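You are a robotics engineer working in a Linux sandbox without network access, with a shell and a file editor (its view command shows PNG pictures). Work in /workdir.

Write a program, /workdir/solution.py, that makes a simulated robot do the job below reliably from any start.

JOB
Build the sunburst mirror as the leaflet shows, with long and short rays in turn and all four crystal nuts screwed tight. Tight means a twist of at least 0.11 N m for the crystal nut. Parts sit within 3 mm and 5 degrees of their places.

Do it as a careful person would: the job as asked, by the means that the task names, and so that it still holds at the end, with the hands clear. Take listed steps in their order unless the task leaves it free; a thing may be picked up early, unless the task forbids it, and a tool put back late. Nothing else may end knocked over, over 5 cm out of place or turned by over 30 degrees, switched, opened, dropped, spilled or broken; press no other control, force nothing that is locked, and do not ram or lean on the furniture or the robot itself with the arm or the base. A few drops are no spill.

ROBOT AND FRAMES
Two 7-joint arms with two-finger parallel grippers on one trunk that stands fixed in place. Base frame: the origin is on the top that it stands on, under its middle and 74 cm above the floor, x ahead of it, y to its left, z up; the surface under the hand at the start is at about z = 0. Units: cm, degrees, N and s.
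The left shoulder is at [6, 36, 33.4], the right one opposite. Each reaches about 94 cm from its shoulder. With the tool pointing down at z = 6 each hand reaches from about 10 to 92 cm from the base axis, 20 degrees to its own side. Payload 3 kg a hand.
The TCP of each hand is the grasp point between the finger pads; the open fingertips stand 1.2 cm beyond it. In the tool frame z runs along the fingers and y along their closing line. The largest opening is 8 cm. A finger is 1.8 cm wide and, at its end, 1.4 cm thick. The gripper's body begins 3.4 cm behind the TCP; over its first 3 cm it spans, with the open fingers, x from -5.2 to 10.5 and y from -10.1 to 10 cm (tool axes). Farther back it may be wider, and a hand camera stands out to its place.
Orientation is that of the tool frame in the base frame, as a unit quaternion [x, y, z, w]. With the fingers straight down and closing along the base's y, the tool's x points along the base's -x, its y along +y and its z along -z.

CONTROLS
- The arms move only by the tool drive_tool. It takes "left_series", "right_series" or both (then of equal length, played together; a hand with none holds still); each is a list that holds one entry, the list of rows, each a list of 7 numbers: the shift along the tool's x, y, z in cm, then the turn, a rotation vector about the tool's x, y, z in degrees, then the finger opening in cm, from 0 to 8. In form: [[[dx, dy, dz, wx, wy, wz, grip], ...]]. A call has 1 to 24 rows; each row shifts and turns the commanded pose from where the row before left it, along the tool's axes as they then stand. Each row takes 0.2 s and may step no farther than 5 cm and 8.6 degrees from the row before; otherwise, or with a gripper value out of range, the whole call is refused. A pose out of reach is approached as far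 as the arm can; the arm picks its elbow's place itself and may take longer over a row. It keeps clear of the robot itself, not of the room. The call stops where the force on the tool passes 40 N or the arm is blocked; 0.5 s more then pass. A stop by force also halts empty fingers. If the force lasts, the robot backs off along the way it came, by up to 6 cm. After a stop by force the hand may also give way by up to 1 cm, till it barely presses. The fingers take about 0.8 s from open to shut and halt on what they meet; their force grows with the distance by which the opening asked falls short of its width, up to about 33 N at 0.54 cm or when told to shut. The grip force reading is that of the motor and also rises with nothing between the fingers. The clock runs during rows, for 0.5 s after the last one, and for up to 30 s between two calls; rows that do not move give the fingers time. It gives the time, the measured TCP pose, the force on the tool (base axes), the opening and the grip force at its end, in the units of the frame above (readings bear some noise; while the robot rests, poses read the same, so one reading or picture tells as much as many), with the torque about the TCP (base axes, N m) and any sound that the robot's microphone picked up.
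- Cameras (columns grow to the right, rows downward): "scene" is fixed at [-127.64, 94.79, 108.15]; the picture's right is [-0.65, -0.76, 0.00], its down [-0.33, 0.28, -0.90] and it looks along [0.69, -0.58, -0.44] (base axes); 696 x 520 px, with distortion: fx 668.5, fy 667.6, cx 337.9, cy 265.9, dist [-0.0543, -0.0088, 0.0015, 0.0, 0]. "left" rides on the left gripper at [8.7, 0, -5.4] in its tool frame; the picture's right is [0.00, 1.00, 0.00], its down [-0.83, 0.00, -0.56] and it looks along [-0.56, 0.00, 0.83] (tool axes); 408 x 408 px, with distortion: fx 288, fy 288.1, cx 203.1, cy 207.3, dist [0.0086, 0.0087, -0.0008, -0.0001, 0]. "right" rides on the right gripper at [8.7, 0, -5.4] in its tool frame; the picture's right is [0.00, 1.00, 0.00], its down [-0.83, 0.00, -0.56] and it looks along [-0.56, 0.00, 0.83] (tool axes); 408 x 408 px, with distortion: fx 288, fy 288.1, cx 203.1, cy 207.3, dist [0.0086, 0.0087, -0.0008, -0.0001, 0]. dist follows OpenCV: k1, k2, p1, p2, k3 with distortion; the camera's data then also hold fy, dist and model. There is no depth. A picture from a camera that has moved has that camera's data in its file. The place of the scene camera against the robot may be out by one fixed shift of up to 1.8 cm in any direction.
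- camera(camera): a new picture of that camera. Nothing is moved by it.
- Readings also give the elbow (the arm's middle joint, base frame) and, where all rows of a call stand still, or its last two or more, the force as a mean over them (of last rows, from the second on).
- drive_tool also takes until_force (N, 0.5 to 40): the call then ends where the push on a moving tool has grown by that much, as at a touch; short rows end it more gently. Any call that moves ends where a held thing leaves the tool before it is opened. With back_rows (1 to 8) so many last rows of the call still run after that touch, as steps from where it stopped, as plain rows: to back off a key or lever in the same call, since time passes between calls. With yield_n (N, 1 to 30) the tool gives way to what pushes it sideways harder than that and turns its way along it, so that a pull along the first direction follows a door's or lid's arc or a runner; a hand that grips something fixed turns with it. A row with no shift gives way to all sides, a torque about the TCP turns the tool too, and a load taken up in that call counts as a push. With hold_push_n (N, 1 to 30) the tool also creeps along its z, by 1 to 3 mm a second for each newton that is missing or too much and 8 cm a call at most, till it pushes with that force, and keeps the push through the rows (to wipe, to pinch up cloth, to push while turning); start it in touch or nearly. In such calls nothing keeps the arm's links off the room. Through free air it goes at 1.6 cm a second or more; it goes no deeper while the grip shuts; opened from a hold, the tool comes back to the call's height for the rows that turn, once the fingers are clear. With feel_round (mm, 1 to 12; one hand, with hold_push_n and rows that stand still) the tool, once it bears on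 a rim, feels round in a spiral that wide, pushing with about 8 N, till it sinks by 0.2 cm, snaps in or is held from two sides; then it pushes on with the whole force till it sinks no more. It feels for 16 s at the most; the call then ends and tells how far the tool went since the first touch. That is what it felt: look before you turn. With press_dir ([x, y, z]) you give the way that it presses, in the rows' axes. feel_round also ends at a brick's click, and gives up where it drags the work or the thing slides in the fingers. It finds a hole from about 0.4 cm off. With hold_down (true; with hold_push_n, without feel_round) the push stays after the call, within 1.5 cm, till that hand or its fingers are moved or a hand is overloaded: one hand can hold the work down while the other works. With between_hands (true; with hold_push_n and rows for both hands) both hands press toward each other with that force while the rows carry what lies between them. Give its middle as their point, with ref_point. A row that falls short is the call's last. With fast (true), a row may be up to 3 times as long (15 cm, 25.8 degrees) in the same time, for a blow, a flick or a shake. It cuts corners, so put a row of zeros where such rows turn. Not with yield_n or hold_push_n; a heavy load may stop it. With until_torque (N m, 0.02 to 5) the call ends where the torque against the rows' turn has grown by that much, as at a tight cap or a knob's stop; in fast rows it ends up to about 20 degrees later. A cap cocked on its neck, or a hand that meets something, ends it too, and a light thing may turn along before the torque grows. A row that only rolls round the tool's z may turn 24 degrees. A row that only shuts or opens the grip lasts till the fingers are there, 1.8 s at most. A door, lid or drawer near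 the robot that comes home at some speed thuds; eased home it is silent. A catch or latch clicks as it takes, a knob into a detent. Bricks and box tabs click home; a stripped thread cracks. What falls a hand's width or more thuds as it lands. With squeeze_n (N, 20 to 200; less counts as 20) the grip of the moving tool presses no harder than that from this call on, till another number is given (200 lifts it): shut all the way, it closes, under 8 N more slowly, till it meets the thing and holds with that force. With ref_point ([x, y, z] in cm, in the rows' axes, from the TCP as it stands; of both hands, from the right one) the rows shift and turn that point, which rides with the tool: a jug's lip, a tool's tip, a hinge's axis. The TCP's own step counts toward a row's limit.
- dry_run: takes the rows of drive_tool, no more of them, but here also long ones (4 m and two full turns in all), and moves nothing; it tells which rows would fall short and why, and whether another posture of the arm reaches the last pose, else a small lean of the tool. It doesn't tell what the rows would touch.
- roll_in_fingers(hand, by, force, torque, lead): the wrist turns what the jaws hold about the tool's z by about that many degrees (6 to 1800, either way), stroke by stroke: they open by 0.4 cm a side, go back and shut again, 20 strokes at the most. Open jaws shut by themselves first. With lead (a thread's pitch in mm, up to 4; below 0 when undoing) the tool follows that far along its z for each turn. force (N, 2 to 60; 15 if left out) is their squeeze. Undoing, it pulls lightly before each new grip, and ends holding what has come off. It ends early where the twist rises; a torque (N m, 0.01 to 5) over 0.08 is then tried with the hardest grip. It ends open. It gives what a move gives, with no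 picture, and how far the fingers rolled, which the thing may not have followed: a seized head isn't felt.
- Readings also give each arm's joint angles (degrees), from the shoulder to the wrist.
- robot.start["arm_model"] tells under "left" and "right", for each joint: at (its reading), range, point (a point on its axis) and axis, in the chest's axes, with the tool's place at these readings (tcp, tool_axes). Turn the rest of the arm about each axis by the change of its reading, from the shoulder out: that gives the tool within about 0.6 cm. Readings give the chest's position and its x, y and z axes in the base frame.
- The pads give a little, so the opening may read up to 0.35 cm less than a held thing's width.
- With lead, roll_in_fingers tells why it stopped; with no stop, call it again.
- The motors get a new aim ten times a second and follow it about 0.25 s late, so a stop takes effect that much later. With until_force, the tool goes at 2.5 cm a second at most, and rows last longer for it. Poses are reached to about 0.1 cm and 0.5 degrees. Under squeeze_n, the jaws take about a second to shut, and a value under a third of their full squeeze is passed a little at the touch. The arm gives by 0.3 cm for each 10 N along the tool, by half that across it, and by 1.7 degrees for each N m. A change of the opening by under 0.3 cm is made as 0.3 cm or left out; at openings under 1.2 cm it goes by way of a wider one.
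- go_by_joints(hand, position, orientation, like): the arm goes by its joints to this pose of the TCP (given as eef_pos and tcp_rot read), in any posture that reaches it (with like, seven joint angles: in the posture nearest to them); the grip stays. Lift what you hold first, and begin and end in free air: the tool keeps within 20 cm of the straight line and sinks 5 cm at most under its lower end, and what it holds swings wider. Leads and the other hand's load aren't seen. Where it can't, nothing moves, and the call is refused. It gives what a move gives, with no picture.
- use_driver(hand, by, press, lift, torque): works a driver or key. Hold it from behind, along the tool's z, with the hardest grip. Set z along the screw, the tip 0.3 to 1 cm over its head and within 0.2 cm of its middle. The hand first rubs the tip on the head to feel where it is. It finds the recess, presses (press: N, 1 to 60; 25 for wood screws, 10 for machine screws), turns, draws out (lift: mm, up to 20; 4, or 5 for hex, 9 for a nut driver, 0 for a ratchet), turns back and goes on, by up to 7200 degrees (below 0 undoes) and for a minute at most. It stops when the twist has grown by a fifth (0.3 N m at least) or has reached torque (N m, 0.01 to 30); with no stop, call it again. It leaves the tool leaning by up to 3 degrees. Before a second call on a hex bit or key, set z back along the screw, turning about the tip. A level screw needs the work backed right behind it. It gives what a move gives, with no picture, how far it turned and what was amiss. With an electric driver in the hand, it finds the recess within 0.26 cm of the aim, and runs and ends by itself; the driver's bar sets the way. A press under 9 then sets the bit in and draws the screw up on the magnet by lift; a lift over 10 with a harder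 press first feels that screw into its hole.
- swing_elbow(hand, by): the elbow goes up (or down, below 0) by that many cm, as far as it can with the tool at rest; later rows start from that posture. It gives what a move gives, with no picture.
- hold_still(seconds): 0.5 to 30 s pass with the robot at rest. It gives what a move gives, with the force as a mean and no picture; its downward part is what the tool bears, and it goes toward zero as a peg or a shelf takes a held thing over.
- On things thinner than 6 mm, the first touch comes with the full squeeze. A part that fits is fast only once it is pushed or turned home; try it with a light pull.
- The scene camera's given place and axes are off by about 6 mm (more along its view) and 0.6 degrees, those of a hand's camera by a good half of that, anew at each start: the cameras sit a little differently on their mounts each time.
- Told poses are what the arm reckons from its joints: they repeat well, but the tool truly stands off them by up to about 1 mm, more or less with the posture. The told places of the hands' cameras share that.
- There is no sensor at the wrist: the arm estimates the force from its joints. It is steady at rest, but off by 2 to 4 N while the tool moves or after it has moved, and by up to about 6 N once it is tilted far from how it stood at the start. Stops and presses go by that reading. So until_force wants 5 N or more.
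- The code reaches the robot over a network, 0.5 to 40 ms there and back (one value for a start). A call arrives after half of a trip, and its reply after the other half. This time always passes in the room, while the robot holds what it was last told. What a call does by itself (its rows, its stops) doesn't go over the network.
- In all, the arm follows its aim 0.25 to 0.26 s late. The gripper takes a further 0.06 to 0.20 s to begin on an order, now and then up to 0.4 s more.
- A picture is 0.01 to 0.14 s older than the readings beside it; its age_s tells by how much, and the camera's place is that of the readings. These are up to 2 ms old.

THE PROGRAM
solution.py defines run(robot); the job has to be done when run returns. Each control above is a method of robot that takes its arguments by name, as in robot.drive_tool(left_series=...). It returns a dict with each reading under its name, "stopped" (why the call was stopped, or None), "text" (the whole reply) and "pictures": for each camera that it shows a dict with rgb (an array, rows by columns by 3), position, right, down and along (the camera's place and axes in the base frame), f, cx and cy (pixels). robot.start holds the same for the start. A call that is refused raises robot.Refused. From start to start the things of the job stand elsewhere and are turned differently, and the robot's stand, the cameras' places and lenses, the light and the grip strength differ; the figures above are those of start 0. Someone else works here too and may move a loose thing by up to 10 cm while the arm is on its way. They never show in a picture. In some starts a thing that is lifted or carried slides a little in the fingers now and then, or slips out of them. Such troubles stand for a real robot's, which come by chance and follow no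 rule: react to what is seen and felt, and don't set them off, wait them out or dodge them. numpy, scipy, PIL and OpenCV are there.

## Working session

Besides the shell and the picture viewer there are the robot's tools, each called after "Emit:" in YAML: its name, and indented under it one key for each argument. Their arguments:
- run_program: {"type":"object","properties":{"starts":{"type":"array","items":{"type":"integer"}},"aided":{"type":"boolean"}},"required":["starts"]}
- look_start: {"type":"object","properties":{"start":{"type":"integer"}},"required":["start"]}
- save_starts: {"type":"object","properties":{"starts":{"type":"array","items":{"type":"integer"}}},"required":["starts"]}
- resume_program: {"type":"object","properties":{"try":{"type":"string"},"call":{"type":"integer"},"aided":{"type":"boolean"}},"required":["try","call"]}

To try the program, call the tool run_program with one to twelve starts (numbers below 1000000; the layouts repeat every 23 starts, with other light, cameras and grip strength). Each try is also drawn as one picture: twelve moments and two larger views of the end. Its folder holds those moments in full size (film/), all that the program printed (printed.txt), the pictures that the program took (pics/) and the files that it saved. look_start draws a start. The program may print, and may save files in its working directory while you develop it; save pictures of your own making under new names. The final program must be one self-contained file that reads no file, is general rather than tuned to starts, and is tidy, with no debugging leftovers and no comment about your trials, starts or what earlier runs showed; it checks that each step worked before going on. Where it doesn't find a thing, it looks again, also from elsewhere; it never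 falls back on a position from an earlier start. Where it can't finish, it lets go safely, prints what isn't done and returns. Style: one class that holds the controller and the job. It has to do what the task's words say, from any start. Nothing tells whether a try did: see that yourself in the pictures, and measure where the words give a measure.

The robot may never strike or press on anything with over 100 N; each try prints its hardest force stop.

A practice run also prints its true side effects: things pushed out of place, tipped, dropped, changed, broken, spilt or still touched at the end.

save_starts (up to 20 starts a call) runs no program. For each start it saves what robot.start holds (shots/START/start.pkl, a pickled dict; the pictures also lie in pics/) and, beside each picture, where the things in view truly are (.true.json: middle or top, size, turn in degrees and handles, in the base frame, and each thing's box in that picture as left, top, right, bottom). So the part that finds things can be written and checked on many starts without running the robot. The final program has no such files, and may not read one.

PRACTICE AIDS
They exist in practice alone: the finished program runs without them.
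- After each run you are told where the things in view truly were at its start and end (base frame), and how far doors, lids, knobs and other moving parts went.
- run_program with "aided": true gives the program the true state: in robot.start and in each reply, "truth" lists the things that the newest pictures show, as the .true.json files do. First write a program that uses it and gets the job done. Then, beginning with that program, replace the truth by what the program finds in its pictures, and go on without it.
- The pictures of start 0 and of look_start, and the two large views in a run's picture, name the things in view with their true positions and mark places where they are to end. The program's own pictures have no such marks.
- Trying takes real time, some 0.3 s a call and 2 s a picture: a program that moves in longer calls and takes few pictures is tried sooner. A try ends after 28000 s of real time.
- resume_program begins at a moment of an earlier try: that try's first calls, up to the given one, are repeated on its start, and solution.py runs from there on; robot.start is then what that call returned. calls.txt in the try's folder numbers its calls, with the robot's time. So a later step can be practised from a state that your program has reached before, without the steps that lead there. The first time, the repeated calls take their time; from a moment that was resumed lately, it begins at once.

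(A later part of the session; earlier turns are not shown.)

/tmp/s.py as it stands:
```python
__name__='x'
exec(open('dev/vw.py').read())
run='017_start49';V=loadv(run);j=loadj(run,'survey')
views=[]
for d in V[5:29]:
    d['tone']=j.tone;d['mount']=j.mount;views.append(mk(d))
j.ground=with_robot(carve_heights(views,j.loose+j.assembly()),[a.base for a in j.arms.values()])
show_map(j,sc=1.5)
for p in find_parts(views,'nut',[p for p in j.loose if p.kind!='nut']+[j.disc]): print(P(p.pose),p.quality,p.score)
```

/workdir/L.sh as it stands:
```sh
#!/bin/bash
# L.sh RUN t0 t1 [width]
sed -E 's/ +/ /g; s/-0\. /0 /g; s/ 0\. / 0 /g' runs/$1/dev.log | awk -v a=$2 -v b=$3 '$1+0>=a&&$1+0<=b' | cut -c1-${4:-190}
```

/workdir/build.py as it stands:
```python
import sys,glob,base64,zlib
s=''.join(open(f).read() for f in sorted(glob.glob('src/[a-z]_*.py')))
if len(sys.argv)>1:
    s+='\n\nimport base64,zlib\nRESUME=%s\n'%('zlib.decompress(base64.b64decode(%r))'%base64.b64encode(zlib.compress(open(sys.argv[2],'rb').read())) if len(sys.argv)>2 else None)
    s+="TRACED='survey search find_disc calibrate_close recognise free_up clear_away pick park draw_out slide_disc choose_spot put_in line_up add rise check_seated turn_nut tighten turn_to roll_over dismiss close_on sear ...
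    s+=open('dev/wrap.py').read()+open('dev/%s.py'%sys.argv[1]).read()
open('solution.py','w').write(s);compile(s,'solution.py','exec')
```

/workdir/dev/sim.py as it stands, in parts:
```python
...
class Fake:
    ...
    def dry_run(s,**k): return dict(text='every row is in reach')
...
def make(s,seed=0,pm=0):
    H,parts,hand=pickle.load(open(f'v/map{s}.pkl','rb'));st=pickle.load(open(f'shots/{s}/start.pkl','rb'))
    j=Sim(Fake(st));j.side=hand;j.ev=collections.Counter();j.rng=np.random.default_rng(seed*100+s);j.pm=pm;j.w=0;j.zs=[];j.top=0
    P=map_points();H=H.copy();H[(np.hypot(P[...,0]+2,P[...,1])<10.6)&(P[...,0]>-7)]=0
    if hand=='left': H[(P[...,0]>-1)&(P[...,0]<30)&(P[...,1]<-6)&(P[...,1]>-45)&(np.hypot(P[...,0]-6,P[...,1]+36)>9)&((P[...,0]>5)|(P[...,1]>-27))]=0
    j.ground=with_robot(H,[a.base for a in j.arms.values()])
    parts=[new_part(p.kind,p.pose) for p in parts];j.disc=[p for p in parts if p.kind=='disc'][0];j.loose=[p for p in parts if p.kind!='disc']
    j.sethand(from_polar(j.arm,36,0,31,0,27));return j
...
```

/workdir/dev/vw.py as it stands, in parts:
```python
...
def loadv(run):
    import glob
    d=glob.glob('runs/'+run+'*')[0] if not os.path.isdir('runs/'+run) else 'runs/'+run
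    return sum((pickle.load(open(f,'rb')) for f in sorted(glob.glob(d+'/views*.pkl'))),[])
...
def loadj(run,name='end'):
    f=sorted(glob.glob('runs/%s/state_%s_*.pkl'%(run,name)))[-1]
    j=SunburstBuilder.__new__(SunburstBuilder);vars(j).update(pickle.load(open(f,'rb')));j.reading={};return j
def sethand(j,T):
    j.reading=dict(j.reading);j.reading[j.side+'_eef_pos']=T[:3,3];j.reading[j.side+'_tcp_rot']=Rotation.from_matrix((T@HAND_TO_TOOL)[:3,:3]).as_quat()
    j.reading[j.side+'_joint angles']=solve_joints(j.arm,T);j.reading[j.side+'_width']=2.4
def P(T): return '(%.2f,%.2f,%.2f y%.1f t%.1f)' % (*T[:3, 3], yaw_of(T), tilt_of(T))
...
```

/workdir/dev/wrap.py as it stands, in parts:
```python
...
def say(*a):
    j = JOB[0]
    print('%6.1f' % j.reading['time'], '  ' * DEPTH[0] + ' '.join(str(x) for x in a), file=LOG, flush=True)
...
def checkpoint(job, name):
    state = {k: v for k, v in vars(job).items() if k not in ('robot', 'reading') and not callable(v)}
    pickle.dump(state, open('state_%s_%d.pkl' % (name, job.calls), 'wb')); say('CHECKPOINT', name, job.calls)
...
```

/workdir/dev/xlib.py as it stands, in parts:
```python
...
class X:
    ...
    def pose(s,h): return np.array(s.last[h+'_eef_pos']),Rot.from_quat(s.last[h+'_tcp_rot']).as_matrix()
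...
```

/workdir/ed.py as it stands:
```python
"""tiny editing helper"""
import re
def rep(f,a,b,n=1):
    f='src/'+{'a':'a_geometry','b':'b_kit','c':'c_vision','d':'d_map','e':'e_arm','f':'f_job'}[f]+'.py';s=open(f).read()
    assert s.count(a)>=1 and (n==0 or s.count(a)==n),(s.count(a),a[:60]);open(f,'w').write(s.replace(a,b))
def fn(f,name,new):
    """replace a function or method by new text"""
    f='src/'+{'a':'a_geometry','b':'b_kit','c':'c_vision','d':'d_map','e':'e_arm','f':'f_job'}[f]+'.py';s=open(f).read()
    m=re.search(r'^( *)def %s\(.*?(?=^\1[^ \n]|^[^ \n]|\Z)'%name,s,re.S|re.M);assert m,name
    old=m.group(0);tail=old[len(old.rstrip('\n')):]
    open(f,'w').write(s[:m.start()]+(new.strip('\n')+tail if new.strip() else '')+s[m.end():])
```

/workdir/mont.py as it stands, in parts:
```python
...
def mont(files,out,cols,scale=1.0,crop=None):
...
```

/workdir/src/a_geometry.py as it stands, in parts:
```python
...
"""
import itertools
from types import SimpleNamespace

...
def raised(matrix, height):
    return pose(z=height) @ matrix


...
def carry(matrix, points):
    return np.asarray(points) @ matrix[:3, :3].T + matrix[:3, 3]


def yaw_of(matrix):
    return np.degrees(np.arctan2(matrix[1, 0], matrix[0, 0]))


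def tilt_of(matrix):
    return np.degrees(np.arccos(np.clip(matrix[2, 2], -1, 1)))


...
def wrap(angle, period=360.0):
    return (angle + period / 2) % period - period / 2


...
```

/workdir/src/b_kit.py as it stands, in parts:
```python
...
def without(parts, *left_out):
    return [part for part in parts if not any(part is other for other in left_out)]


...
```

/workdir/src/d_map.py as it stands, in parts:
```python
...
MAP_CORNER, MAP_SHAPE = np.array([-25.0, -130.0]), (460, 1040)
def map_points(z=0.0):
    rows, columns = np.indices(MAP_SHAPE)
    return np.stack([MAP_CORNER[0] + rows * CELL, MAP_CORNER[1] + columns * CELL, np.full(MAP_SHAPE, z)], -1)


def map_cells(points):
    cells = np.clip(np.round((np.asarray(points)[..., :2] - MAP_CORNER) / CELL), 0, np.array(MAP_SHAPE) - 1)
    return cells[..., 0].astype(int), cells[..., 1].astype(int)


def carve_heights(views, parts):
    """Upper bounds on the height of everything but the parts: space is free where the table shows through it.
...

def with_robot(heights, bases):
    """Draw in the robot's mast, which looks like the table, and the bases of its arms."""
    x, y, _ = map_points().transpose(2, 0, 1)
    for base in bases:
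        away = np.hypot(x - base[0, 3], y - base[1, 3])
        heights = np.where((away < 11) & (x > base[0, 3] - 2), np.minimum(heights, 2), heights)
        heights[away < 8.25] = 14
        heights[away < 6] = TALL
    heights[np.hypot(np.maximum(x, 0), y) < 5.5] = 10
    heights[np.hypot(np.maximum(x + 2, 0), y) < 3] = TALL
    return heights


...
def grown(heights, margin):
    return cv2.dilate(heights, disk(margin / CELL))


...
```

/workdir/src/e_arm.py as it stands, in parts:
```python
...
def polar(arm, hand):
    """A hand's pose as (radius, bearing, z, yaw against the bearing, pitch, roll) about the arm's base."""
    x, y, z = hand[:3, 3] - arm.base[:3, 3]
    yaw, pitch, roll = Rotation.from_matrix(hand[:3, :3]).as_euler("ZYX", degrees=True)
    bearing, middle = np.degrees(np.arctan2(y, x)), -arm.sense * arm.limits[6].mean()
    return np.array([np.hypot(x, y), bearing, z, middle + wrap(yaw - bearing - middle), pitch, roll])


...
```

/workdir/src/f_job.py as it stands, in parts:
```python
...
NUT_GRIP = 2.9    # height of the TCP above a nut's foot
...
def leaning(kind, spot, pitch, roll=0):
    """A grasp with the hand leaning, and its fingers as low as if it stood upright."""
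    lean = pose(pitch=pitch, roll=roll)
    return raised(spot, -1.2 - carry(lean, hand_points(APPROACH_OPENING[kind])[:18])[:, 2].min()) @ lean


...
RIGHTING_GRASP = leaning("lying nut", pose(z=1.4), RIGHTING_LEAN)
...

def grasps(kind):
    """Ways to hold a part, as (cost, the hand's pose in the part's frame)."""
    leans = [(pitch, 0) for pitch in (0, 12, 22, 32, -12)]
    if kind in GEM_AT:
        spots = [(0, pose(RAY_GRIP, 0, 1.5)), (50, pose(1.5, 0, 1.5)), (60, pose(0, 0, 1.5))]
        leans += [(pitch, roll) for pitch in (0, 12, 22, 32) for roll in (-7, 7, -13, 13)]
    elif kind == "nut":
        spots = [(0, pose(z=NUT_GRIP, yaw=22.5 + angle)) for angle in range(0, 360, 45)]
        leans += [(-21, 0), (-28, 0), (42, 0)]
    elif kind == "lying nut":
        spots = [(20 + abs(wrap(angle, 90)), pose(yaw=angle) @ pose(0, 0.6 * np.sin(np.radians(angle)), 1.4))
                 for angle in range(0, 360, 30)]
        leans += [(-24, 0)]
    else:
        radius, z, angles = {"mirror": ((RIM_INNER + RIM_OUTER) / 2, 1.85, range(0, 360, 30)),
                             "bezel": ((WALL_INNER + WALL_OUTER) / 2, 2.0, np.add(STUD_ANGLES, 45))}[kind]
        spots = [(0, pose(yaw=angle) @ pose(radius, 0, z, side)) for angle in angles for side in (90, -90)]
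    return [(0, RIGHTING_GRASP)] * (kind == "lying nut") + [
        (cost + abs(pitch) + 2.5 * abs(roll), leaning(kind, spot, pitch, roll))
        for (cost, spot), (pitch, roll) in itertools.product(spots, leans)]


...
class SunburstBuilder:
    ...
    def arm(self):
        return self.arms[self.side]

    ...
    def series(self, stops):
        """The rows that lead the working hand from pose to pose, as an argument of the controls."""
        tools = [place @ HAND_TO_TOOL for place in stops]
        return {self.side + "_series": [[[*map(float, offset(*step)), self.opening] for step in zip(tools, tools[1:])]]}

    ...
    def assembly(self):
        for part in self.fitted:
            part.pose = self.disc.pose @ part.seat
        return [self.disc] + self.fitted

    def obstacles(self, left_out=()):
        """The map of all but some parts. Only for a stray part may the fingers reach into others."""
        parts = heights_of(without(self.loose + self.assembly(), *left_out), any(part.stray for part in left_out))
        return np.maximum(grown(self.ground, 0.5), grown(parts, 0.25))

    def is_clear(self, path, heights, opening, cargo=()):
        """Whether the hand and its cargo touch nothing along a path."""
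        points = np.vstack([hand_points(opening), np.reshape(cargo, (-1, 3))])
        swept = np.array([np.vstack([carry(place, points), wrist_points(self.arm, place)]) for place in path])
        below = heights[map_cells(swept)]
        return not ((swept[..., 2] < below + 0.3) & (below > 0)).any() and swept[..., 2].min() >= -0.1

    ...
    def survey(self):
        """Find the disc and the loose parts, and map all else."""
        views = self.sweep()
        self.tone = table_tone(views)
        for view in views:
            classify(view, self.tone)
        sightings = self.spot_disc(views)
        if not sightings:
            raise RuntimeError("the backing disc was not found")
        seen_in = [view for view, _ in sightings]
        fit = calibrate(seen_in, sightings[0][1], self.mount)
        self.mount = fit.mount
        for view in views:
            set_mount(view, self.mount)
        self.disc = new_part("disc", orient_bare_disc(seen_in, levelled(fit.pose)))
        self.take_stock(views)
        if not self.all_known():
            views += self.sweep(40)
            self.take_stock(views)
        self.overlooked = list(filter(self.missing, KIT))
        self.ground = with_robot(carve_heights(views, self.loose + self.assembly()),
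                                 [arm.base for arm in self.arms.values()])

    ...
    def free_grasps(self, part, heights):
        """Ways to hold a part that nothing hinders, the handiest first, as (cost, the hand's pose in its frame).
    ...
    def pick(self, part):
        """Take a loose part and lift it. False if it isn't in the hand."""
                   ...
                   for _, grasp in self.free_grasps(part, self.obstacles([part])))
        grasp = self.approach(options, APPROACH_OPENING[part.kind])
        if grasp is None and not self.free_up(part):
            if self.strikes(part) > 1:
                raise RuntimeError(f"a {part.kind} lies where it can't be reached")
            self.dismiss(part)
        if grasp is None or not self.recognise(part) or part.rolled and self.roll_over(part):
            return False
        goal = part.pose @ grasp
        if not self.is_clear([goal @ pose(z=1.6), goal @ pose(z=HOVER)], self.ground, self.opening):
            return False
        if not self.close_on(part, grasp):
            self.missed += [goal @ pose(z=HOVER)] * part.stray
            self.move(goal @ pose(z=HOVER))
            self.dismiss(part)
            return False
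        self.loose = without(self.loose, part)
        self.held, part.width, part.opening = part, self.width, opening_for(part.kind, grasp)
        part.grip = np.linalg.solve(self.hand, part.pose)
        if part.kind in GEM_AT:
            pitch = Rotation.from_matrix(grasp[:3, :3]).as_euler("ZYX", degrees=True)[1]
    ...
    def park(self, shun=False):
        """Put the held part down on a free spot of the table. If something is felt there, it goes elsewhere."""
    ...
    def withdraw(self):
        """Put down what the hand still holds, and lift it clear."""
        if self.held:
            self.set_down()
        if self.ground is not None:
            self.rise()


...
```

```bash
cd /workdir && export OMP_NUM_THREADS=1 OPENBLAS_NUM_THREADS=1 && cat > /tmp/t.py <<'EOF'
__name__='x';exec(open('dev/vw.py').read())
j=loadj('041_start228','last');sethand(j,pose(14,-15,22,-80,25))
n=j.loose[0];H=j.obstacles([n])
print(P(n.pose),len(list(j.free_grasps(n,H))),[P(m) for m in j.missed])
for x in np.arange(24,0,-1.):
    print('%3d'%x,' '.join('%2d'%j.ground[map_cells([x,y,0])] for y in np.arange(-12,-38,-1.)))
V=loadv('041_start228');mont([np.asarray(V[i]['pic']['rgb']) for i in (-1,-2)],'v/a.png',2,1.5)
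EOF
python /tmp/t.py; ./L.sh 041_start228 1426 1441 170
```

```text
(11.11,-24.26,0.00 y32.6 t0.0) 2 ['(11.75,1.65,8.05 y-146.4 t10.0)', '(13.16,0.20,7.81 y-40.9 t22.0)', '(18.19,49.88,5.77 y29.8 t50.0)', '(23.71,35.51,6.12 y0.3 t50.0)', '(24.79,32.79,6.75 y-39.9 t42.0)', '(41.32,47.74,8.05 y19.4 t10.0)']
 24  0  0  0  0  0  0  0  0  0  0  0  0  0  0  0  0  0  0  0  0  0  0  0  0  0  0
 23  0  0  0  0  0  0  0  0  0  0  0  0  0  0  0  0  0  0  0  0  0  0  0  0  0  0
 22  0  0  0  0  0  0  0  0  0  0  0  0  0  0  0  0  0  0  0  0  0  0  0  0  0  0
 21  0  0  0  0  0  0  0  0  0  0  0  0  0  0  0  0  0  0  0  0  0  0  0  0  0  0
 20  0  0  0  0  0  0  0  0  0  0  0  0  0  0  0  0  0  0  0  0  0  0  0  0  0  0
 19  0  0  0  0  0  0  0  0  0  0  0  0  0  0  0  0  0  0  0  0  0  0  0  0  0  0
 18  0  0  0  0  0  0  0  0  0  0  0  0  0  0  0  0  0  0  0  0  0  0  0  0  0  0
 17  0  0  0  0  0  0  0  0  0  0  0  0  0  0  0  0  0  0  0  0  0  0  0  0  0  0
 16  0  0  0  0  0  0  0  0  0  0  0  0  0  0  0  0  0  0  0  0  0  0  0  0  0  0
 15  0  0  0  0  0  0  0  0  0  0  0  0  0  0  0  0  0  0  0  0  0  0  0  0  0  0
 14  0  0  0  0  0  0  0  0  0  0  0  0  0  0  0  0  0  0  0  0  0  0  0 14 14 14
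 13  0  0  0  0  0  0  0  0  0  0  0  0  0  0  0  0  0  0  0  0 14 14 14 14 14 14
 12  0  0  0  0  0  0  0  0  0  0  0  0  0  0  0  0  0  0  0 14 14 14 14 14 14 14
 11  0  0  0  0  0  0  0  0  0  0  0  0  0  0  0  0  0  0 14 14 14 99 99 99 99 99
 10  0  0  0  0  0  0  0  0  0  0  0  0  0  0  0  0  0 14 14 14 99 99 99 99 99 99
  9  0  0  0  0  0  0  0  0  0  0  0  0  0  0  0  0  0 14 14 99 99 99 99 99 99 99
  8  0  0  0  0  0  0  0  0  0  0  0  0  0  0  0  0  0 14 14 99 99 99 99 99 99 99
  7  0  0  0  0  0  0  0  0  0  0  0  0  0  0  0  2 14 14 14 99 99 99 99 99 99 99
  6  0  0  0  0  0  0  0  0  0  0  0  0  0  0  0  2 14 14 14 99 99 99 99 99 99 99
  5  0  0  0  0  0  0  0  0  0  0  0  0  0  0  0  2 14 14 14 99 99 99 99 99 99 99
  4  0  0  0  0  0  0  0  0  0  0  0  0  0  0  0  0 14 14 14 99 99 99 99 99 99 99
  3  0  0  0  0  0  0  0  0  0  0  0  0  0  0  0  0 99 14 14 99 99 99 99 99 99 99
  2  0  0  0  0  0  0  0  0  0  0  0  0  0  0  0  0 99 14 14 14 99 99 99 99 99 99
  1  0  0  0  0  0  0  0  0  0  0  0  0  0  0  0  0 99 99 14 14 14 99 99 99 99 99
1426.9 .675 drive 4 (44.56,-11.12,10.67 y-125.3 t0.2) w3.48 F [-0.4, 0.7, -0.4] T 0.05 q [ 33 29 114 -24 -59] 
1426.9 check_seated nut(44.69,-11.02,4.03 y-56.8 t0.2)
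1426.9 look v154
1426.9 fit disc q0.91 n156 d [-0.05 0.04 -0.01 0.01 -0.02 -0.11] (41.45,-6.27,-0.01 y18.0 t0.0) 
1426.9 fit nut q0.92 n66 d [ 0.04 -0.09 0 0. 0 -0.15] (44.49,-11.13,2.62 y-57.2 t0.0) 
1426.9 add nut
1426.9 pick nut(11.27,-24.28,0.00 y-0.3 t0.0)
1426.9 turn_to (11.27,-24.28,0.00 y-0.3 t0.0)
1426.9 free_up nut(11.27,-24.28,0.00 y-0.3 t0.0)
1426.9 <free_up False cpu0
1426.9 dismiss nut(11.27,-24.28,0.00 y-0.3 t0.0)
1426.9 search (11.27,-24.28,0.00 y-0.3 t0.0)
1426.9 search_around (11.27,-24.28,0.00 y-0.3 t0.0)
1430.1 .677 drive 9 (16.13,-16.55,22.03 y-119.1 t10.1) w3.48 F [0.3, 0.8, 0.9] T -0.02 q [ 13 40 122 -17 -27] 
1431.7 .678 drive 2 (16.15,-16.55,22.01 y-119.1 t10.1) w8.01 F [0.5, 0.7, 0.8] T -0.01 q [ 13 40 122 -17 -27] 
1431.7 look v155
1431.7 fit disc q0.94 n33 d [ 0.03 0.04 0 0 0 0.18] (41.46,-6.22,-0.00 y18.2 t0.0) 
1431.7 <pick False cpu1
1431.7 add nut
1431.7 pick nut(11.13,-24.28,0.00 y39.2 t0.0)
1431.7 turn_to (11.13,-24.28,0.00 y39.2 t0.0)
1433.4 .680 drive 2 (16.15,-16.55,22.01 y-119.1 t10.1) w3.45 F [0.3, 0.8, 0.8] T -0.02 q [ 13 40 122 -17 -27] 
1433.4 free_up nut(11.13,-24.28,0.00 y39.2 t0.0)
1433.4 <free_up False cpu0
1433.4 dismiss nut(11.13,-24.28,0.00 y39.2 t0.0)
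1433.4 search (11.13,-24.28,0.00 y39.2 t0.0)
1433.4 search_around (11.13,-24.28,0.00 y39.2 t0.0)
1435.0 .681 drive 2 (16.06,-16.61,22.02 y-119.1 t10.1) w3.45 F [1.0, 1.7, 0.6] T -0.03 q [ 13 40 122 -17 -27] 
1436.3 .682 drive 2 (16.07,-16.61,22.01 y-119.1 t10.1) w7.98 F [1.1, 1.7, 1.1] T -0.04 q [ 13 40 122 -17 -27] 
1436.3 look v156
1436.3 fit disc q0.94 n33 d [-0.02 0.05 0 0 0 0.16] (41.43,-6.17,-0.00 y18.3 t0.0) 
1436.3 <pick False cpu1
1436.3 add nut
1436.3 pick nut(11.11,-24.26,0.00 y32.6 t0.0)
1436.3 turn_to (11.11,-24.26,0.00 y32.6 t0.0)
1438.3 .684 drive 2 (16.07,-16.61,22.00 y-119.1 t10.1) w3.39 F [1.0, 1.8, 0.9] T -0.04 q [ 13 40 122 -17 -27] 
1438.3 free_up nut(11.11,-24.26,0.00 y32.6 t0.0)
1438.3 <free_up False cpu0
1438.3 CHECKPOINT last 684
1438.3 rise
1440.9 .685 drive 8 (21.35,-6.24,33.02 y-70.0 t20.1) w3.39 F [-0.3, -0.4, 1.2] T -0.01 q [ -5 34 121 3 -2] 
1440.9 Traceback (most recent call last):
1440.9 CHECKPOINT end 685
```

View /workdir/v/a.png

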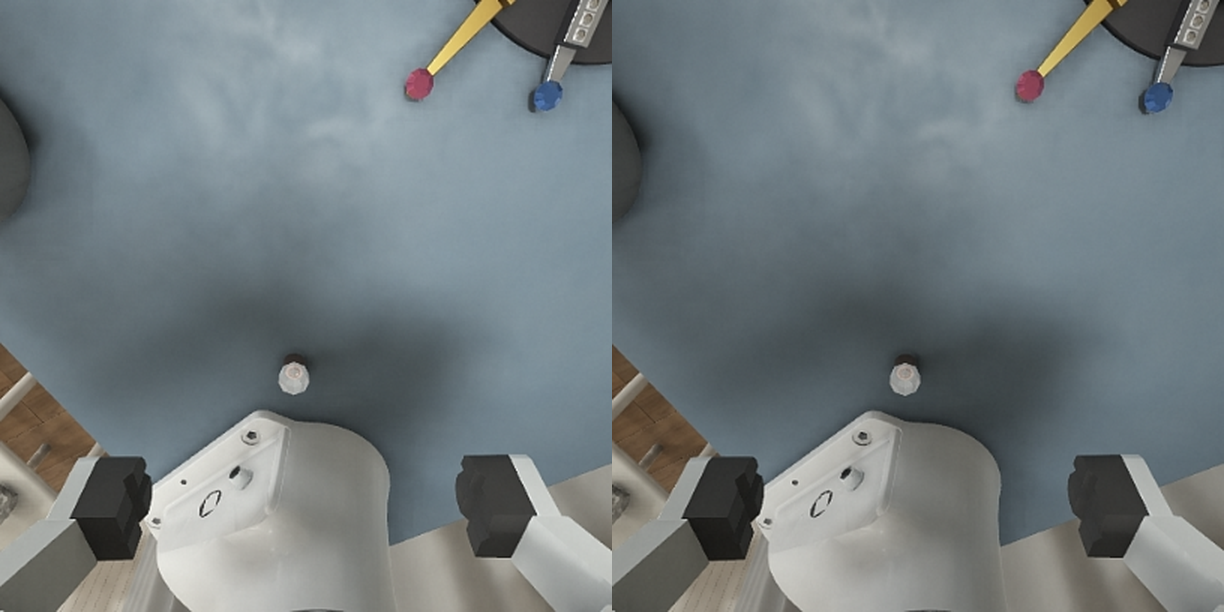

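```bash
cd /workdir && export OMP_NUM_THREADS=1 OPENBLAS_NUM_THREADS=1 && tail -42 runs/041_start228/calls.txt | awk '{print $2,$4}' | uniq -c | tr '\n' ';'; tail -1 runs/041_start228/calls.txt; cat > /tmp/t.py <<'EOF'
__name__='x';exec(open('dev/vw.py').read())
j=loadj('041_start228','last');sethand(j,pose(16,-16.6,22,-119,10))
n=j.loose[0];H=j.obstacles([n])
for yaw in (-0.3,39.2,32.6,20,10):
    n.pose=pose(11.11,-24.26,0,yaw)
    print(yaw,[(round(c),np.round(polar(j.arm,n.pose@g)[3:5])) for c,g in j.free_grasps(n,H)])
EOF
python /tmp/t.py
```

```text
      1 1396.4 drive_tool;      1 1423.7 roll_in_fingers;      1 1424.6 drive_tool;      1 1425.6 drive_tool;      1 1426.9 drive_tool;      1 1427.0 camera;      1 1427.1 dry_run;      2 1427.2 dry_run;      1 1427.3 dry_run;      1 1427.4 dry_run;      1 1427.5 dry_run;      2 1427.6 dry_run;      1 1427.7 dry_run;      1 1427.8 dry_run;      1 1430.1 drive_tool;      1 1431.7 drive_tool;      1 1431.7 camera;      1 1433.4 drive_tool;      2 1433.5 dry_run;      2 1433.6 dry_run;      1 1433.7 dry_run;      2 1433.8 dry_run;      1 1433.9 dry_run;      2 1434.0 dry_run;      1 1435.0 drive_tool;      1 1436.3 drive_tool;      1 1436.3 camera;      1 1438.3 drive_tool;      2 1438.4 dry_run;      1 1438.5 dry_run;      2 1438.6 dry_run;      1 1438.7 dry_run;      1 1438.8 dry_run;      1 1440.9 drive_tool;809 1440.9 s drive_tool
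-0.3 [(22, array([-28., -21.])), (29, array([-28., -28.]))]
39.2 [(22, array([-33., -21.])), (29, array([-33., -28.]))]
32.6 [(22, array([-40., -21.])), (29, array([-40., -28.]))]
20 [(21, array([ -7., -21.])), (28, array([ -7., -28.])), (30, array([-52., -28.]))]
10 [(21, array([-17., -21.])), (28, array([-17., -28.])), (30, array([-62., -28.]))]
```

```bash
cd /workdir && cat > dev/m9.py <<'EOF'
def main(j):
    print(j.reading['right_joint angles'],j.reading['right_elbow'])
    texts={}
    def probe(xy):
        print('at',xy)
        for pitch in (12,0,-12,-21,-28):
            row=''
            for yaw in range(-180,180,15):
                b=polar(j.arm,pose(*xy))[1]
                g=leaning('nut',pose(*xy,NUT_GRIP,b+yaw),pitch)
                c=''
                for T in ([raised(g,25),g@pose(z=6)],[raised(g,25),g@pose(z=6),g]):
                    T[0]=pose(10,10,0)@T[0]
                    t=j.robot.dry_run(**j.series([j.hand]+T))['text']
                    c+='x' if 'short' in t else '.'
                    if 'short' in t: texts[(pitch,yaw)]=t
                row+=c+('F' if j.is_clear([g,g@pose(z=6)],j.obstacles(j.loose),3.4) else ' ')
            print('%3d'%pitch,row)
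    probe((11.11,-24.26))
    for k in ((-21,-30),(-28,-30),(0,-30),(0,150),(12,150)): print(k,texts.get(k,'')[:500])
EOF
python build.py m9 runs/041_start228/state_end_685.pkl
```

```text
(no output)
```

Emit:
resume_program:
  try: "041_start228"
  call: 809

```text
start 228: the program ran to its end; ended at 1451 s after 240 calls; force stops 1, the hardest at 40 N; side effects: none; picture: runs/042_start228/film.png
truly, at the start (base frame, cm): backing disc middle [26.4, 18.1, 1.7], turned -80.0 degrees; short silver ray middle [18.2, 36.3, 0.6], turned 123.0 degrees; long gold ray middle [27.5, 41.8, 0.6], turned 90.0 degrees; short silver ray middle [31.7, 42.4, 0.6], turned 98.0 degrees; long gold ray middle [36.1, 43.6, 0.6], turned 97.0 degrees; short silver ray middle [40.9, 48.5, 0.6], turned 96.0 degrees; long gold ray middle [10.9, -1.0, 0.6], turned -100.0 degrees; short silver ray middle [23.7, -2.4, 0.6], turned -94.0 degrees; long gold ray middle [17.4, -3.3, 0.6], turned -70.0 degrees; short silver ray middle [32.3, -6.1, 0.6], turned -76.0 degrees; long gold ray middle [27.7, -5.5, 0.6], turned -90.0 degrees; short silver ray middle [46.0, 0.2, 0.6], turned -66.0 degrees; gold-rimmed mirror middle [40.7, -17.9, 0.8], turned -93.0 degrees; copper bezel middle [32.2, 66.6, 0.8], turned -104.0 degrees; crystal nut middle [10.9, -16.2, 1.6], turned -60.0 degrees; crystal nut middle [11.1, -24.2, 1.6], turned -120.0 degrees
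truly, at the end (base frame, cm): backing disc middle [41.4, -6.3, 1.7], turned -72.0 degrees; long gold ray middle [34.0, 0.5, 1.2], turned 138.0 degrees; short silver ray middle [33.1, -4.4, 1.2], turned 168.0 degrees; long gold ray middle [31.9, -9.4, 1.2], turned -162.0 degrees; short silver ray middle [47.2, 0.0, 1.2], turned 48.0 degrees; long gold ray middle [51.0, -3.2, 1.2], turned 18.0 degrees; short silver ray middle [38.8, 1.8, 1.2], turned 108.0 degrees; long gold ray middle [43.6, 3.6, 1.2], turned 78.0 degrees; short silver ray middle [35.7, -12.6, 1.2], turned -132.0 degrees; long gold ray middle [48.9, -13.0, 1.2], turned -42.0 degrees; short silver ray middle [49.8, -8.1, 1.2], turned -12.0 degrees; long gold ray middle [39.4, -16.1, 1.2], turned -102.0 degrees; short silver ray middle [44.1, -14.5, 1.2], turned -72.0 degrees; gold-rimmed mirror middle [41.4, -6.3, 2.7], turned -44.0 degrees; copper bezel middle [41.4, -6.3, 3.0], turned -163.0 degrees; crystal nut middle [44.5, -11.1, 4.2], turned -103.0 degrees
[-0.1, -18.0, 0.0, 92.1, 0.1, 130.9, 0.0] [4.09, -36.0, 66.0]
at (11.11, -24.26)
 12 xx xx xx xx xx xx xx xx xx xx xx xx xx xx xx xx xx xx xx xx xx xx xx xx 
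  0 xx xx xx xx xx xx xx xx xx xx xx xx xx xx xx xx xx xx xx xx xx xx xx xx 
-12 xx xx xx xx xx xx xx xx xx xx xx xx xx xx xx xx xx xx xx xx xx xx xx xx 
-21 xx xx xx xx xx xx xx .x .x .xF.xF.xF.x .x xx xx xx xx xx xx xx xx xx xx 
-28 xx xx xx xx xx xx xx .x .xF.xF..F.xF.xF.x .x xx xx xx xx xx xx xx xx xx 
(-21, -30) left hand would fall short: row 3 (row 3: the arm would meet the robot's body; short by 2.5 cm and 0.0 degrees; no clear posture reaches the last pose from here; it does with the tool turned by [-14.0, -4.0, 4.0] degrees about the base axes)
(-28, -30) 
(0, -30) left hand would fall short: row 2, 3 (row 2: the arm would meet the other arm; short by 8.4 cm and 0.0 degrees; no clear posture reaches the last pose from here; it does with the tool turned by [-27.0, 13.0, 0.0] degrees about the base axes)
(0, 150) left hand would fall short: row 2, 3 (row 2: the arm would meet the other arm; short by 14.1 cm and 0.0 degrees; no clear posture reaches the last pose from here)
(12, 150) left hand would fall short: row 2, 3 (row 2: the arm would meet the other arm; short by 8.1 cm and 0.0 degrees; no clear posture reaches the last pose from here)
t 1440.9 fitted 17 cpu 2
```

```bash
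cd /workdir && cat > dev/m9.py <<'EOF'
def main(j):
    base=j.arms['right'].base;G=grown(with_robot(np.zeros(MAP_SHAPE),[base]),.5)
    def G_(az,r,dy,pitch,z):
        xy=carry(base@pose(yaw=az),[r,0,0])[:2]
        return leaning('nut',pose(*xy,z,az+180+dy),pitch)
    def ok(g):
        t=j.robot.dry_run(**j.series([j.hand,pose(10,10,22)@g,g@pose(z=6),g]))['text']
        return 'short' not in t
    def least(f):
        lo,hi=8.,24.
        for _ in range(6):
            m=(lo+hi)/2
            if f(m): hi=m
            else: lo=m
        return hi
    for az in (85,66,40,10):
        for pitch,z in ((0,2.9),(-12,2.9),(-21,2.9),(-28,2.9),(-34,2.9),(-40,4.3),(60,2.9)):
            print(az,pitch,' | '.join('%.1f %.1f'%(least(lambda r:ok(G_(az,r,dy+180*(pitch>0),pitch,z))),least(lambda r:j.is_clear([G_(az,r,dy+180*(pitch>0),pitch,z)@pose(z=h) for h in (0,3,6)],G,3.4))) for dy in (-25,0,25)))
EOF
python build.py m9 runs/041_start228/state_end_685.pkl
```

```text
(no output)
```

Emit:
resume_program:
  try: "041_start228"
  call: 809

```text
start 228: the program ran to its end; ended at 1461 s after 504 calls; force stops 0; side effects: none; picture: runs/043_start228/film.png
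truly, at the start (base frame, cm): backing disc middle [26.4, 18.1, 1.7], turned -80.0 degrees; short silver ray middle [18.2, 36.3, 0.6], turned 123.0 degrees; long gold ray middle [27.5, 41.8, 0.6], turned 90.0 degrees; short silver ray middle [31.7, 42.4, 0.6], turned 98.0 degrees; long gold ray middle [36.1, 43.6, 0.6], turned 97.0 degrees; short silver ray middle [40.9, 48.5, 0.6], turned 96.0 degrees; long gold ray middle [10.9, -1.0, 0.6], turned -100.0 degrees; short silver ray middle [23.7, -2.4, 0.6], turned -94.0 degrees; long gold ray middle [17.4, -3.3, 0.6], turned -70.0 degrees; short silver ray middle [32.3, -6.1, 0.6], turned -76.0 degrees; long gold ray middle [27.7, -5.5, 0.6], turned -90.0 degrees; short silver ray middle [46.0, 0.2, 0.6], turned -66.0 degrees; gold-rimmed mirror middle [40.7, -17.9, 0.8], turned -93.0 degrees; copper bezel middle [32.2, 66.6, 0.8], turned -104.0 degrees; crystal nut middle [10.9, -16.2, 1.6], turned -60.0 degrees; crystal nut middle [11.1, -24.2, 1.6], turned -120.0 degrees
truly, at the end (base frame, cm): backing disc middle [41.4, -6.3, 1.7], turned -72.0 degrees; long gold ray middle [34.0, 0.5, 1.2], turned 138.0 degrees; short silver ray middle [33.1, -4.4, 1.2], turned 168.0 degrees; long gold ray middle [31.9, -9.4, 1.2], turned -162.0 degrees; short silver ray middle [47.2, 0.0, 1.2], turned 48.0 degrees; long gold ray middle [51.0, -3.2, 1.2], turned 18.0 degrees; short silver ray middle [38.8, 1.8, 1.2], turned 108.0 degrees; long gold ray middle [43.6, 3.6, 1.2], turned 78.0 degrees; short silver ray middle [35.7, -12.6, 1.2], turned -132.0 degrees; long gold ray middle [48.9, -13.0, 1.2], turned -42.0 degrees; short silver ray middle [49.8, -8.1, 1.2], turned -12.0 degrees; long gold ray middle [39.4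, -16.1, 1.2], turned -102.0 degrees; short silver ray middle [44.1, -14.5, 1.2], turned -72.0 degrees; gold-rimmed mirror middle [41.4, -6.3, 2.7], turned -44.0 degrees; copper bezel middle [41.4, -6.3, 3.0], turned -163.0 degrees; crystal nut middle [44.5, -11.1, 4.2], turned -103.0 degrees
85 0 19.0 14.5 | 19.0 14.0 | 19.0 14.5
85 -12 14.8 13.5 | 14.5 13.0 | 14.8 13.5
85 -21 14.0 13.0 | 13.5 24.0 | 14.0 24.0
85 -28 13.2 12.2 | 16.8 24.0 | 13.2 24.0
85 -34 12.5 11.8 | 13.2 24.0 | 12.5 24.0
85 -40 12.8 11.2 | 11.8 24.0 | 24.0 24.0
85 60 12.8 11.8 | 24.0 24.0 | 24.0 24.0
66 0 17.8 14.5 | 17.8 14.2 | 17.8 14.5
66 -12 15.0 13.8 | 14.8 13.2 | 15.0 13.8
66 -21 14.0 13.0 | 13.8 12.5 | 14.0 13.0
66 -28 13.2 12.2 | 13.0 11.8 | 13.2 12.2
66 -34 12.8 11.8 | 12.2 11.2 | 12.8 11.8
66 -40 12.8 11.2 | 11.8 10.5 | 12.8 12.5
66 60 12.8 12.0 | 11.8 11.2 | 23.8 24.0
40 0 16.0 14.5 | 15.8 14.0 | 16.0 14.5
40 -12 15.0 13.8 | 14.8 13.2 | 15.0 13.8
40 -21 14.2 12.8 | 13.8 12.2 | 14.2 13.0
40 -28 13.5 12.2 | 13.0 11.8 | 13.5 12.2
40 -34 12.8 11.8 | 12.2 11.0 | 12.8 11.5
40 -40 12.8 11.2 | 11.8 10.2 | 12.8 11.2
40 60 12.8 11.8 | 11.8 11.0 | 12.8 11.8
10 0 15.8 15.2 | 15.8 15.0 | 15.8 14.8
10 -12 14.8 13.8 | 14.5 13.2 | 14.8 13.8
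10 -21 14.0 12.8 | 13.5 12.2 | 14.0 12.8
10 -28 13.2 12.2 | 12.8 11.8 | 13.2 12.2
10 -34 12.5 11.5 | 12.0 11.0 | 12.8 11.8
10 -40 24.0 11.2 | 11.8 10.5 | 12.8 11.2
10 60 24.0 11.8 | 11.5 11.0 | 12.8 11.8
t 1440.9 fitted 17 cpu 1
```

```bash
cd /workdir && sed -n 1,30p src/a_geometry.py && cat > /tmp/e.py <<'EOF'
import sys;sys.path.insert(0,'.')
from ed import *
rep('a','import itertools\n','import functools\nimport itertools\n')
rep('d','''def with_robot(heights, bases):
    """Draw in the robot's mast, which looks like the table, and the bases of its arms."""
    x, y, _ = map_points().transpose(2, 0, 1)
    for base in bases:
''','''def with_robot(heights, worker, idler):
    """Draw in the robot's mast, which looks like the table, and the bases of its arms, the idle one with a margin."""
    x, y, _ = map_points().transpose(2, 0, 1)
    for base, radius in ((worker.base, 8.25), (idler.base, 9.3)):
''')
rep('d','heights[away < 8.25] = 14','heights[away < radius] = 14')
rep('f','''        self.ground = with_robot(carve_heights(views, self.loose + self.assembly()),
                                 [arm.base for arm in self.arms.values()])''','''        self.ground = with_robot(carve_heights(views, self.loose + self.assembly()),
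                                 self.arm, *without(self.arms.values(), self.arm))''')
rep('f','def grasps(kind):','@functools.cache\ndef grasps(kind):')
rep('f','''        spots = [(0, pose(z=NUT_GRIP, yaw=22.5 + angle)) for angle in range(0, 360, 45)]
        leans += [(-21, 0), (-28, 0), (42, 0)]
''','''        spots = [(1.5 * abs(wrap(angle, 45)), pose(z=NUT_GRIP, yaw=22.5 + angle)) for angle in range(0, 360, 15)]
        leans += [(-21, 0), (-28, 0), (42, 0)]
        specials = [(cost + 25 - pitch, leaning(kind, spot @ pose(x=-0.7), pitch))
                    for cost, spot in spots for pitch in (-28, -34)]
''')
rep('f','''    leans = [(pitch, 0) for pitch in (0, 12, 22, 32, -12)]
''','''    leans, specials = [(pitch, 0) for pitch in (0, 12, 22, 32, -12)], []
''')
rep('f','''        leans += [(-24, 0)]
''','''        leans += [(-24, 0)]
        specials = [(0, RIGHTING_GRASP)]
''')
rep('f','''    return [(0, RIGHTING_GRASP)] * (kind == "lying nut") + [
        (cost + abs(pitch) + 2.5 * abs(roll), leaning(kind, spot, pitch, roll))
        for (cost, spot), (pitch, roll) in itertools.product(spots, leans)]''','''    return specials + [(cost + abs(pitch) + 2.5 * abs(roll), leaning(kind, spot, pitch, roll))
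                       for (cost, spot), (pitch, roll) in itertools.product(spots, leans)]''')
rep('f','''        goal = part.pose @ grasp
        if not self.is_clear([goal @ pose(z=1.6)''','''        goal = part.pose @ grasp
        if part.kind == "nut":    # the fingers will turn it until they lie on two of its flats
            part.pose = pose(*part.pose[:3, 3], yaw_of(goal) - 22.5)
            grasp = pose(yaw=22.5 - yaw_of(grasp)) @ grasp
        if not self.is_clear([goal @ pose(z=1.6)''')
EOF
python /tmp/e.py; sed -i 's/with_robot(H,\[a.base for a in j.arms.values()\])/with_robot(H,j.arm,*without(j.arms.values(),j.arm))/' dev/sim.py; sed -n 30,94p src/a_geometry.py
```

```text
"""Build the sunburst mirror with one arm and its hand camera.

The arm nearest to the backing disc does the work. It calibrates its camera on
the disc, surveys the table, slides the disc to a spot where the whole sunburst
is within reach, and then follows the leaflet: long rays, short rays, mirror,
bezel, nuts. Every part is looked at before it is taken, in the hand, and after
it has been put in.

Lengths are in cm and angles in degrees. Poses are 4 x 4 matrices. The "hand
frame" has its origin at the TCP, z up the fingers, y along their closing line
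and x pointing away from the camera.
"""
import itertools
from types import SimpleNamespace

import cv2
import numpy as np
from scipy import ndimage
from scipy.spatial import KDTree
from scipy.spatial.transform import Rotation

# ------------------------------------------------------------------ geometry

HAND_TO_TOOL = np.diag([-1.0, 1.0, -1.0, 1.0])


def pose(x=0.0, y=0.0, z=0.0, yaw=0.0, pitch=0.0, roll=0.0):
    matrix = np.eye(4)
    matrix[:3, :3] = Rotation.from_euler("ZYX", [yaw, pitch, roll], degrees=True).as_matrix()
    matrix[:3, 3] = x, y, z
    matrix[:3, :3] = Rotation.from_euler("ZYX", [yaw, pitch, roll], degrees=True).as_matrix()
    matrix[:3, 3] = x, y, z
    return matrix


def nudge(step):
    """Pose from a shift and a rotation vector."""
    matrix = np.eye(4)
    matrix[:3, :3] = cv2.Rodrigues(np.radians(np.asarray(step[3:6], float)))[0]
    matrix[:3, 3] = step[:3]
    return matrix


def offset(start, end):
    """Shift and rotation vector that lead from one pose to another, in the first one's axes."""
    matrix = np.linalg.solve(start, end)
    return np.r_[matrix[:3, 3], Rotation.from_matrix(matrix[:3, :3]).as_rotvec(degrees=True)]


def raised(matrix, height):
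    return pose(z=height) @ matrix


def levelled(matrix, z=0.0):
    return pose(*matrix[:2, 3], z, yaw_of(matrix))


def carry(matrix, points):
    return np.asarray(points) @ matrix[:3, :3].T + matrix[:3, 3]


def yaw_of(matrix):
    return np.degrees(np.arctan2(matrix[1, 0], matrix[0, 0]))


def tilt_of(matrix):
    return np.degrees(np.arccos(np.clip(matrix[2, 2], -1, 1)))


def distance(one, other):
    """Horizontal distance between two poses."""
    return np.linalg.norm(one[:2, 3] - other[:2, 3])


def is_near(one, other, length, angle):
    step = offset(one, other)
    return np.linalg.norm(step[:3]) <= length and np.linalg.norm(step[3:]) <= angle


def wrap(angle, period=360.0):
    return (angle + period / 2) % period - period / 2


def ring(radius, z, count=24, x=0.0, y=0.0, phase=0.0):
    angles = np.radians(phase + np.arange(count) * 360 / count)
    return np.stack([x + radius * np.cos(angles), y + radius * np.sin(angles), np.full(count, z)], 1)


def box(xs, ys, zs):
    return np.array(list(itertools.product(xs, ys, zs)), float)


def prism(profile, count=24, x=0.0, y=0.0, phase=0.0):
    """Corners of a turned body, given as (radius, z) pairs."""
    return np.vstack([ring(radius, z, count, x, y, phase) for radius, z in profile])
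```

```bash
cd /workdir && cat > /tmp/e.py <<'EOF'
import sys;sys.path.insert(0,'.')
from ed import *
rep('f','''        spots = [(1.5 * abs(wrap(angle, 45)), pose(z=NUT_GRIP, yaw=22.5 + angle)) for angle in range(0, 360, 15)]
        leans += [(-21, 0), (-28, 0), (42, 0)]
        specials = [(cost + 25 - pitch, leaning(kind, spot @ pose(x=-0.7), pitch))
                    for cost, spot in spots for pitch in (-28, -34)]
''','''        spots = [(0, pose(z=NUT_GRIP, yaw=22.5 + angle)) for angle in range(0, 360, 45)]
        leans += [(-21, 0), (-28, 0), (42, 0)]
        specials = [(15 - pitch, leaning(kind, pose(yaw=angle) @ pose(-0.7, 0, NUT_GRIP), pitch))
                    for angle in range(0, 360, 15) for pitch in (-28, -34)]
''')
rep('f','''        goal = part.pose @ grasp
        if part.kind == "nut":    # the fingers will turn it until they lie on two of its flats
            part.pose = pose(*part.pose[:3, 3], yaw_of(goal) - 22.5)
            grasp = pose(yaw=22.5 - yaw_of(grasp)) @ grasp
''','''        if part.kind == "nut" and tilt_of(grasp) > 4:    # short of room to turn the hand, let the fingers turn the nut
            part.pose, grasp = pose(*part.pose[:3, 3], yaw_of(self.hand) - 22.5), pose(yaw=22.5 - yaw_of(grasp)) @ grasp
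        goal = part.pose @ grasp
''')
EOF
python /tmp/e.py; cat > dev/m9.py <<'EOF'
_g=grasps
def main(j):
    global grasps
    j.mirages=[];j.missed=[];t0=j.reading['time']
    j.ground=with_robot(j.ground,j.arm,j.arms['right'])
    try:
        n=j.loose[0];say([(round(c),np.round(polar(j.arm,n.pose@g)[3:5])) for c,g in j.free_grasps(n,j.obstacles([n]))])
        if j.pick(n): j.park()
        for pitch in (34,34,28,34):
            n=j.loose[0]
            grasps=lambda k:[(c,g) for c,g in _g(k) if c==15+pitch]
            ok=j.pick(n);grasps=_g
            if ok: j.park()
    finally:
        checkpoint(j,'last');j.withdraw()
EOF
python build.py m9 runs/041_start228/state_end_685.pkl
```

```text
(no output)
```

Emit:
resume_program:
  try: "041_start228"
  call: 809

```text
start 228: the program ran to its end; ended at 1515 s after 72 calls; force stops 0; side effects: none; picture: runs/044_start228/film.png
truly, at the start (base frame, cm): backing disc middle [26.4, 18.1, 1.7], turned -80.0 degrees; short silver ray middle [18.2, 36.3, 0.6], turned 123.0 degrees; long gold ray middle [27.5, 41.8, 0.6], turned 90.0 degrees; short silver ray middle [31.7, 42.4, 0.6], turned 98.0 degrees; long gold ray middle [36.1, 43.6, 0.6], turned 97.0 degrees; short silver ray middle [40.9, 48.5, 0.6], turned 96.0 degrees; long gold ray middle [10.9, -1.0, 0.6], turned -100.0 degrees; short silver ray middle [23.7, -2.4, 0.6], turned -94.0 degrees; long gold ray middle [17.4, -3.3, 0.6], turned -70.0 degrees; short silver ray middle [32.3, -6.1, 0.6], turned -76.0 degrees; long gold ray middle [27.7, -5.5, 0.6], turned -90.0 degrees; short silver ray middle [46.0, 0.2, 0.6], turned -66.0 degrees; gold-rimmed mirror middle [40.7, -17.9, 0.8], turned -93.0 degrees; copper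 bezel middle [32.2, 66.6, 0.8], turned -104.0 degrees; crystal nut middle [10.9, -16.2, 1.6], turned -60.0 degrees; crystal nut middle [11.1, -24.2, 1.6], turned -120.0 degrees
truly, at the end (base frame, cm): backing disc middle [41.4, -6.3, 1.7], turned -72.0 degrees; long gold ray middle [34.0, 0.5, 1.2], turned 138.0 degrees; short silver ray middle [33.1, -4.4, 1.2], turned 168.0 degrees; long gold ray middle [31.9, -9.4, 1.2], turned -162.0 degrees; short silver ray middle [47.2, 0.0, 1.2], turned 48.0 degrees; long gold ray middle [51.0, -3.2, 1.2], turned 18.0 degrees; short silver ray middle [38.8, 1.8, 1.2], turned 108.0 degrees; long gold ray middle [43.6, 3.6, 1.2], turned 78.0 degrees; short silver ray middle [35.7, -12.6, 1.2], turned -132.0 degrees; long gold ray middle [48.9, -13.0, 1.2], turned -42.0 degrees; short silver ray middle [49.8, -8.1, 1.2], turned -12.0 degrees; long gold ray middle [39.4, -16.1, 1.2], turned -102.0 degrees; short silver ray middle [44.1, -14.5, 1.2], turned -72.0 degrees; gold-rimmed mirror middle [41.4, -6.3, 2.7], turned -44.0 degrees; copper bezel middle [41.4, -6.3, 3.0], turned -163.0 degrees; crystal nut middle [44.5, -11.1, 4.2], turned -103.0 degrees
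t 1515.1 fitted 17 cpu 5
```

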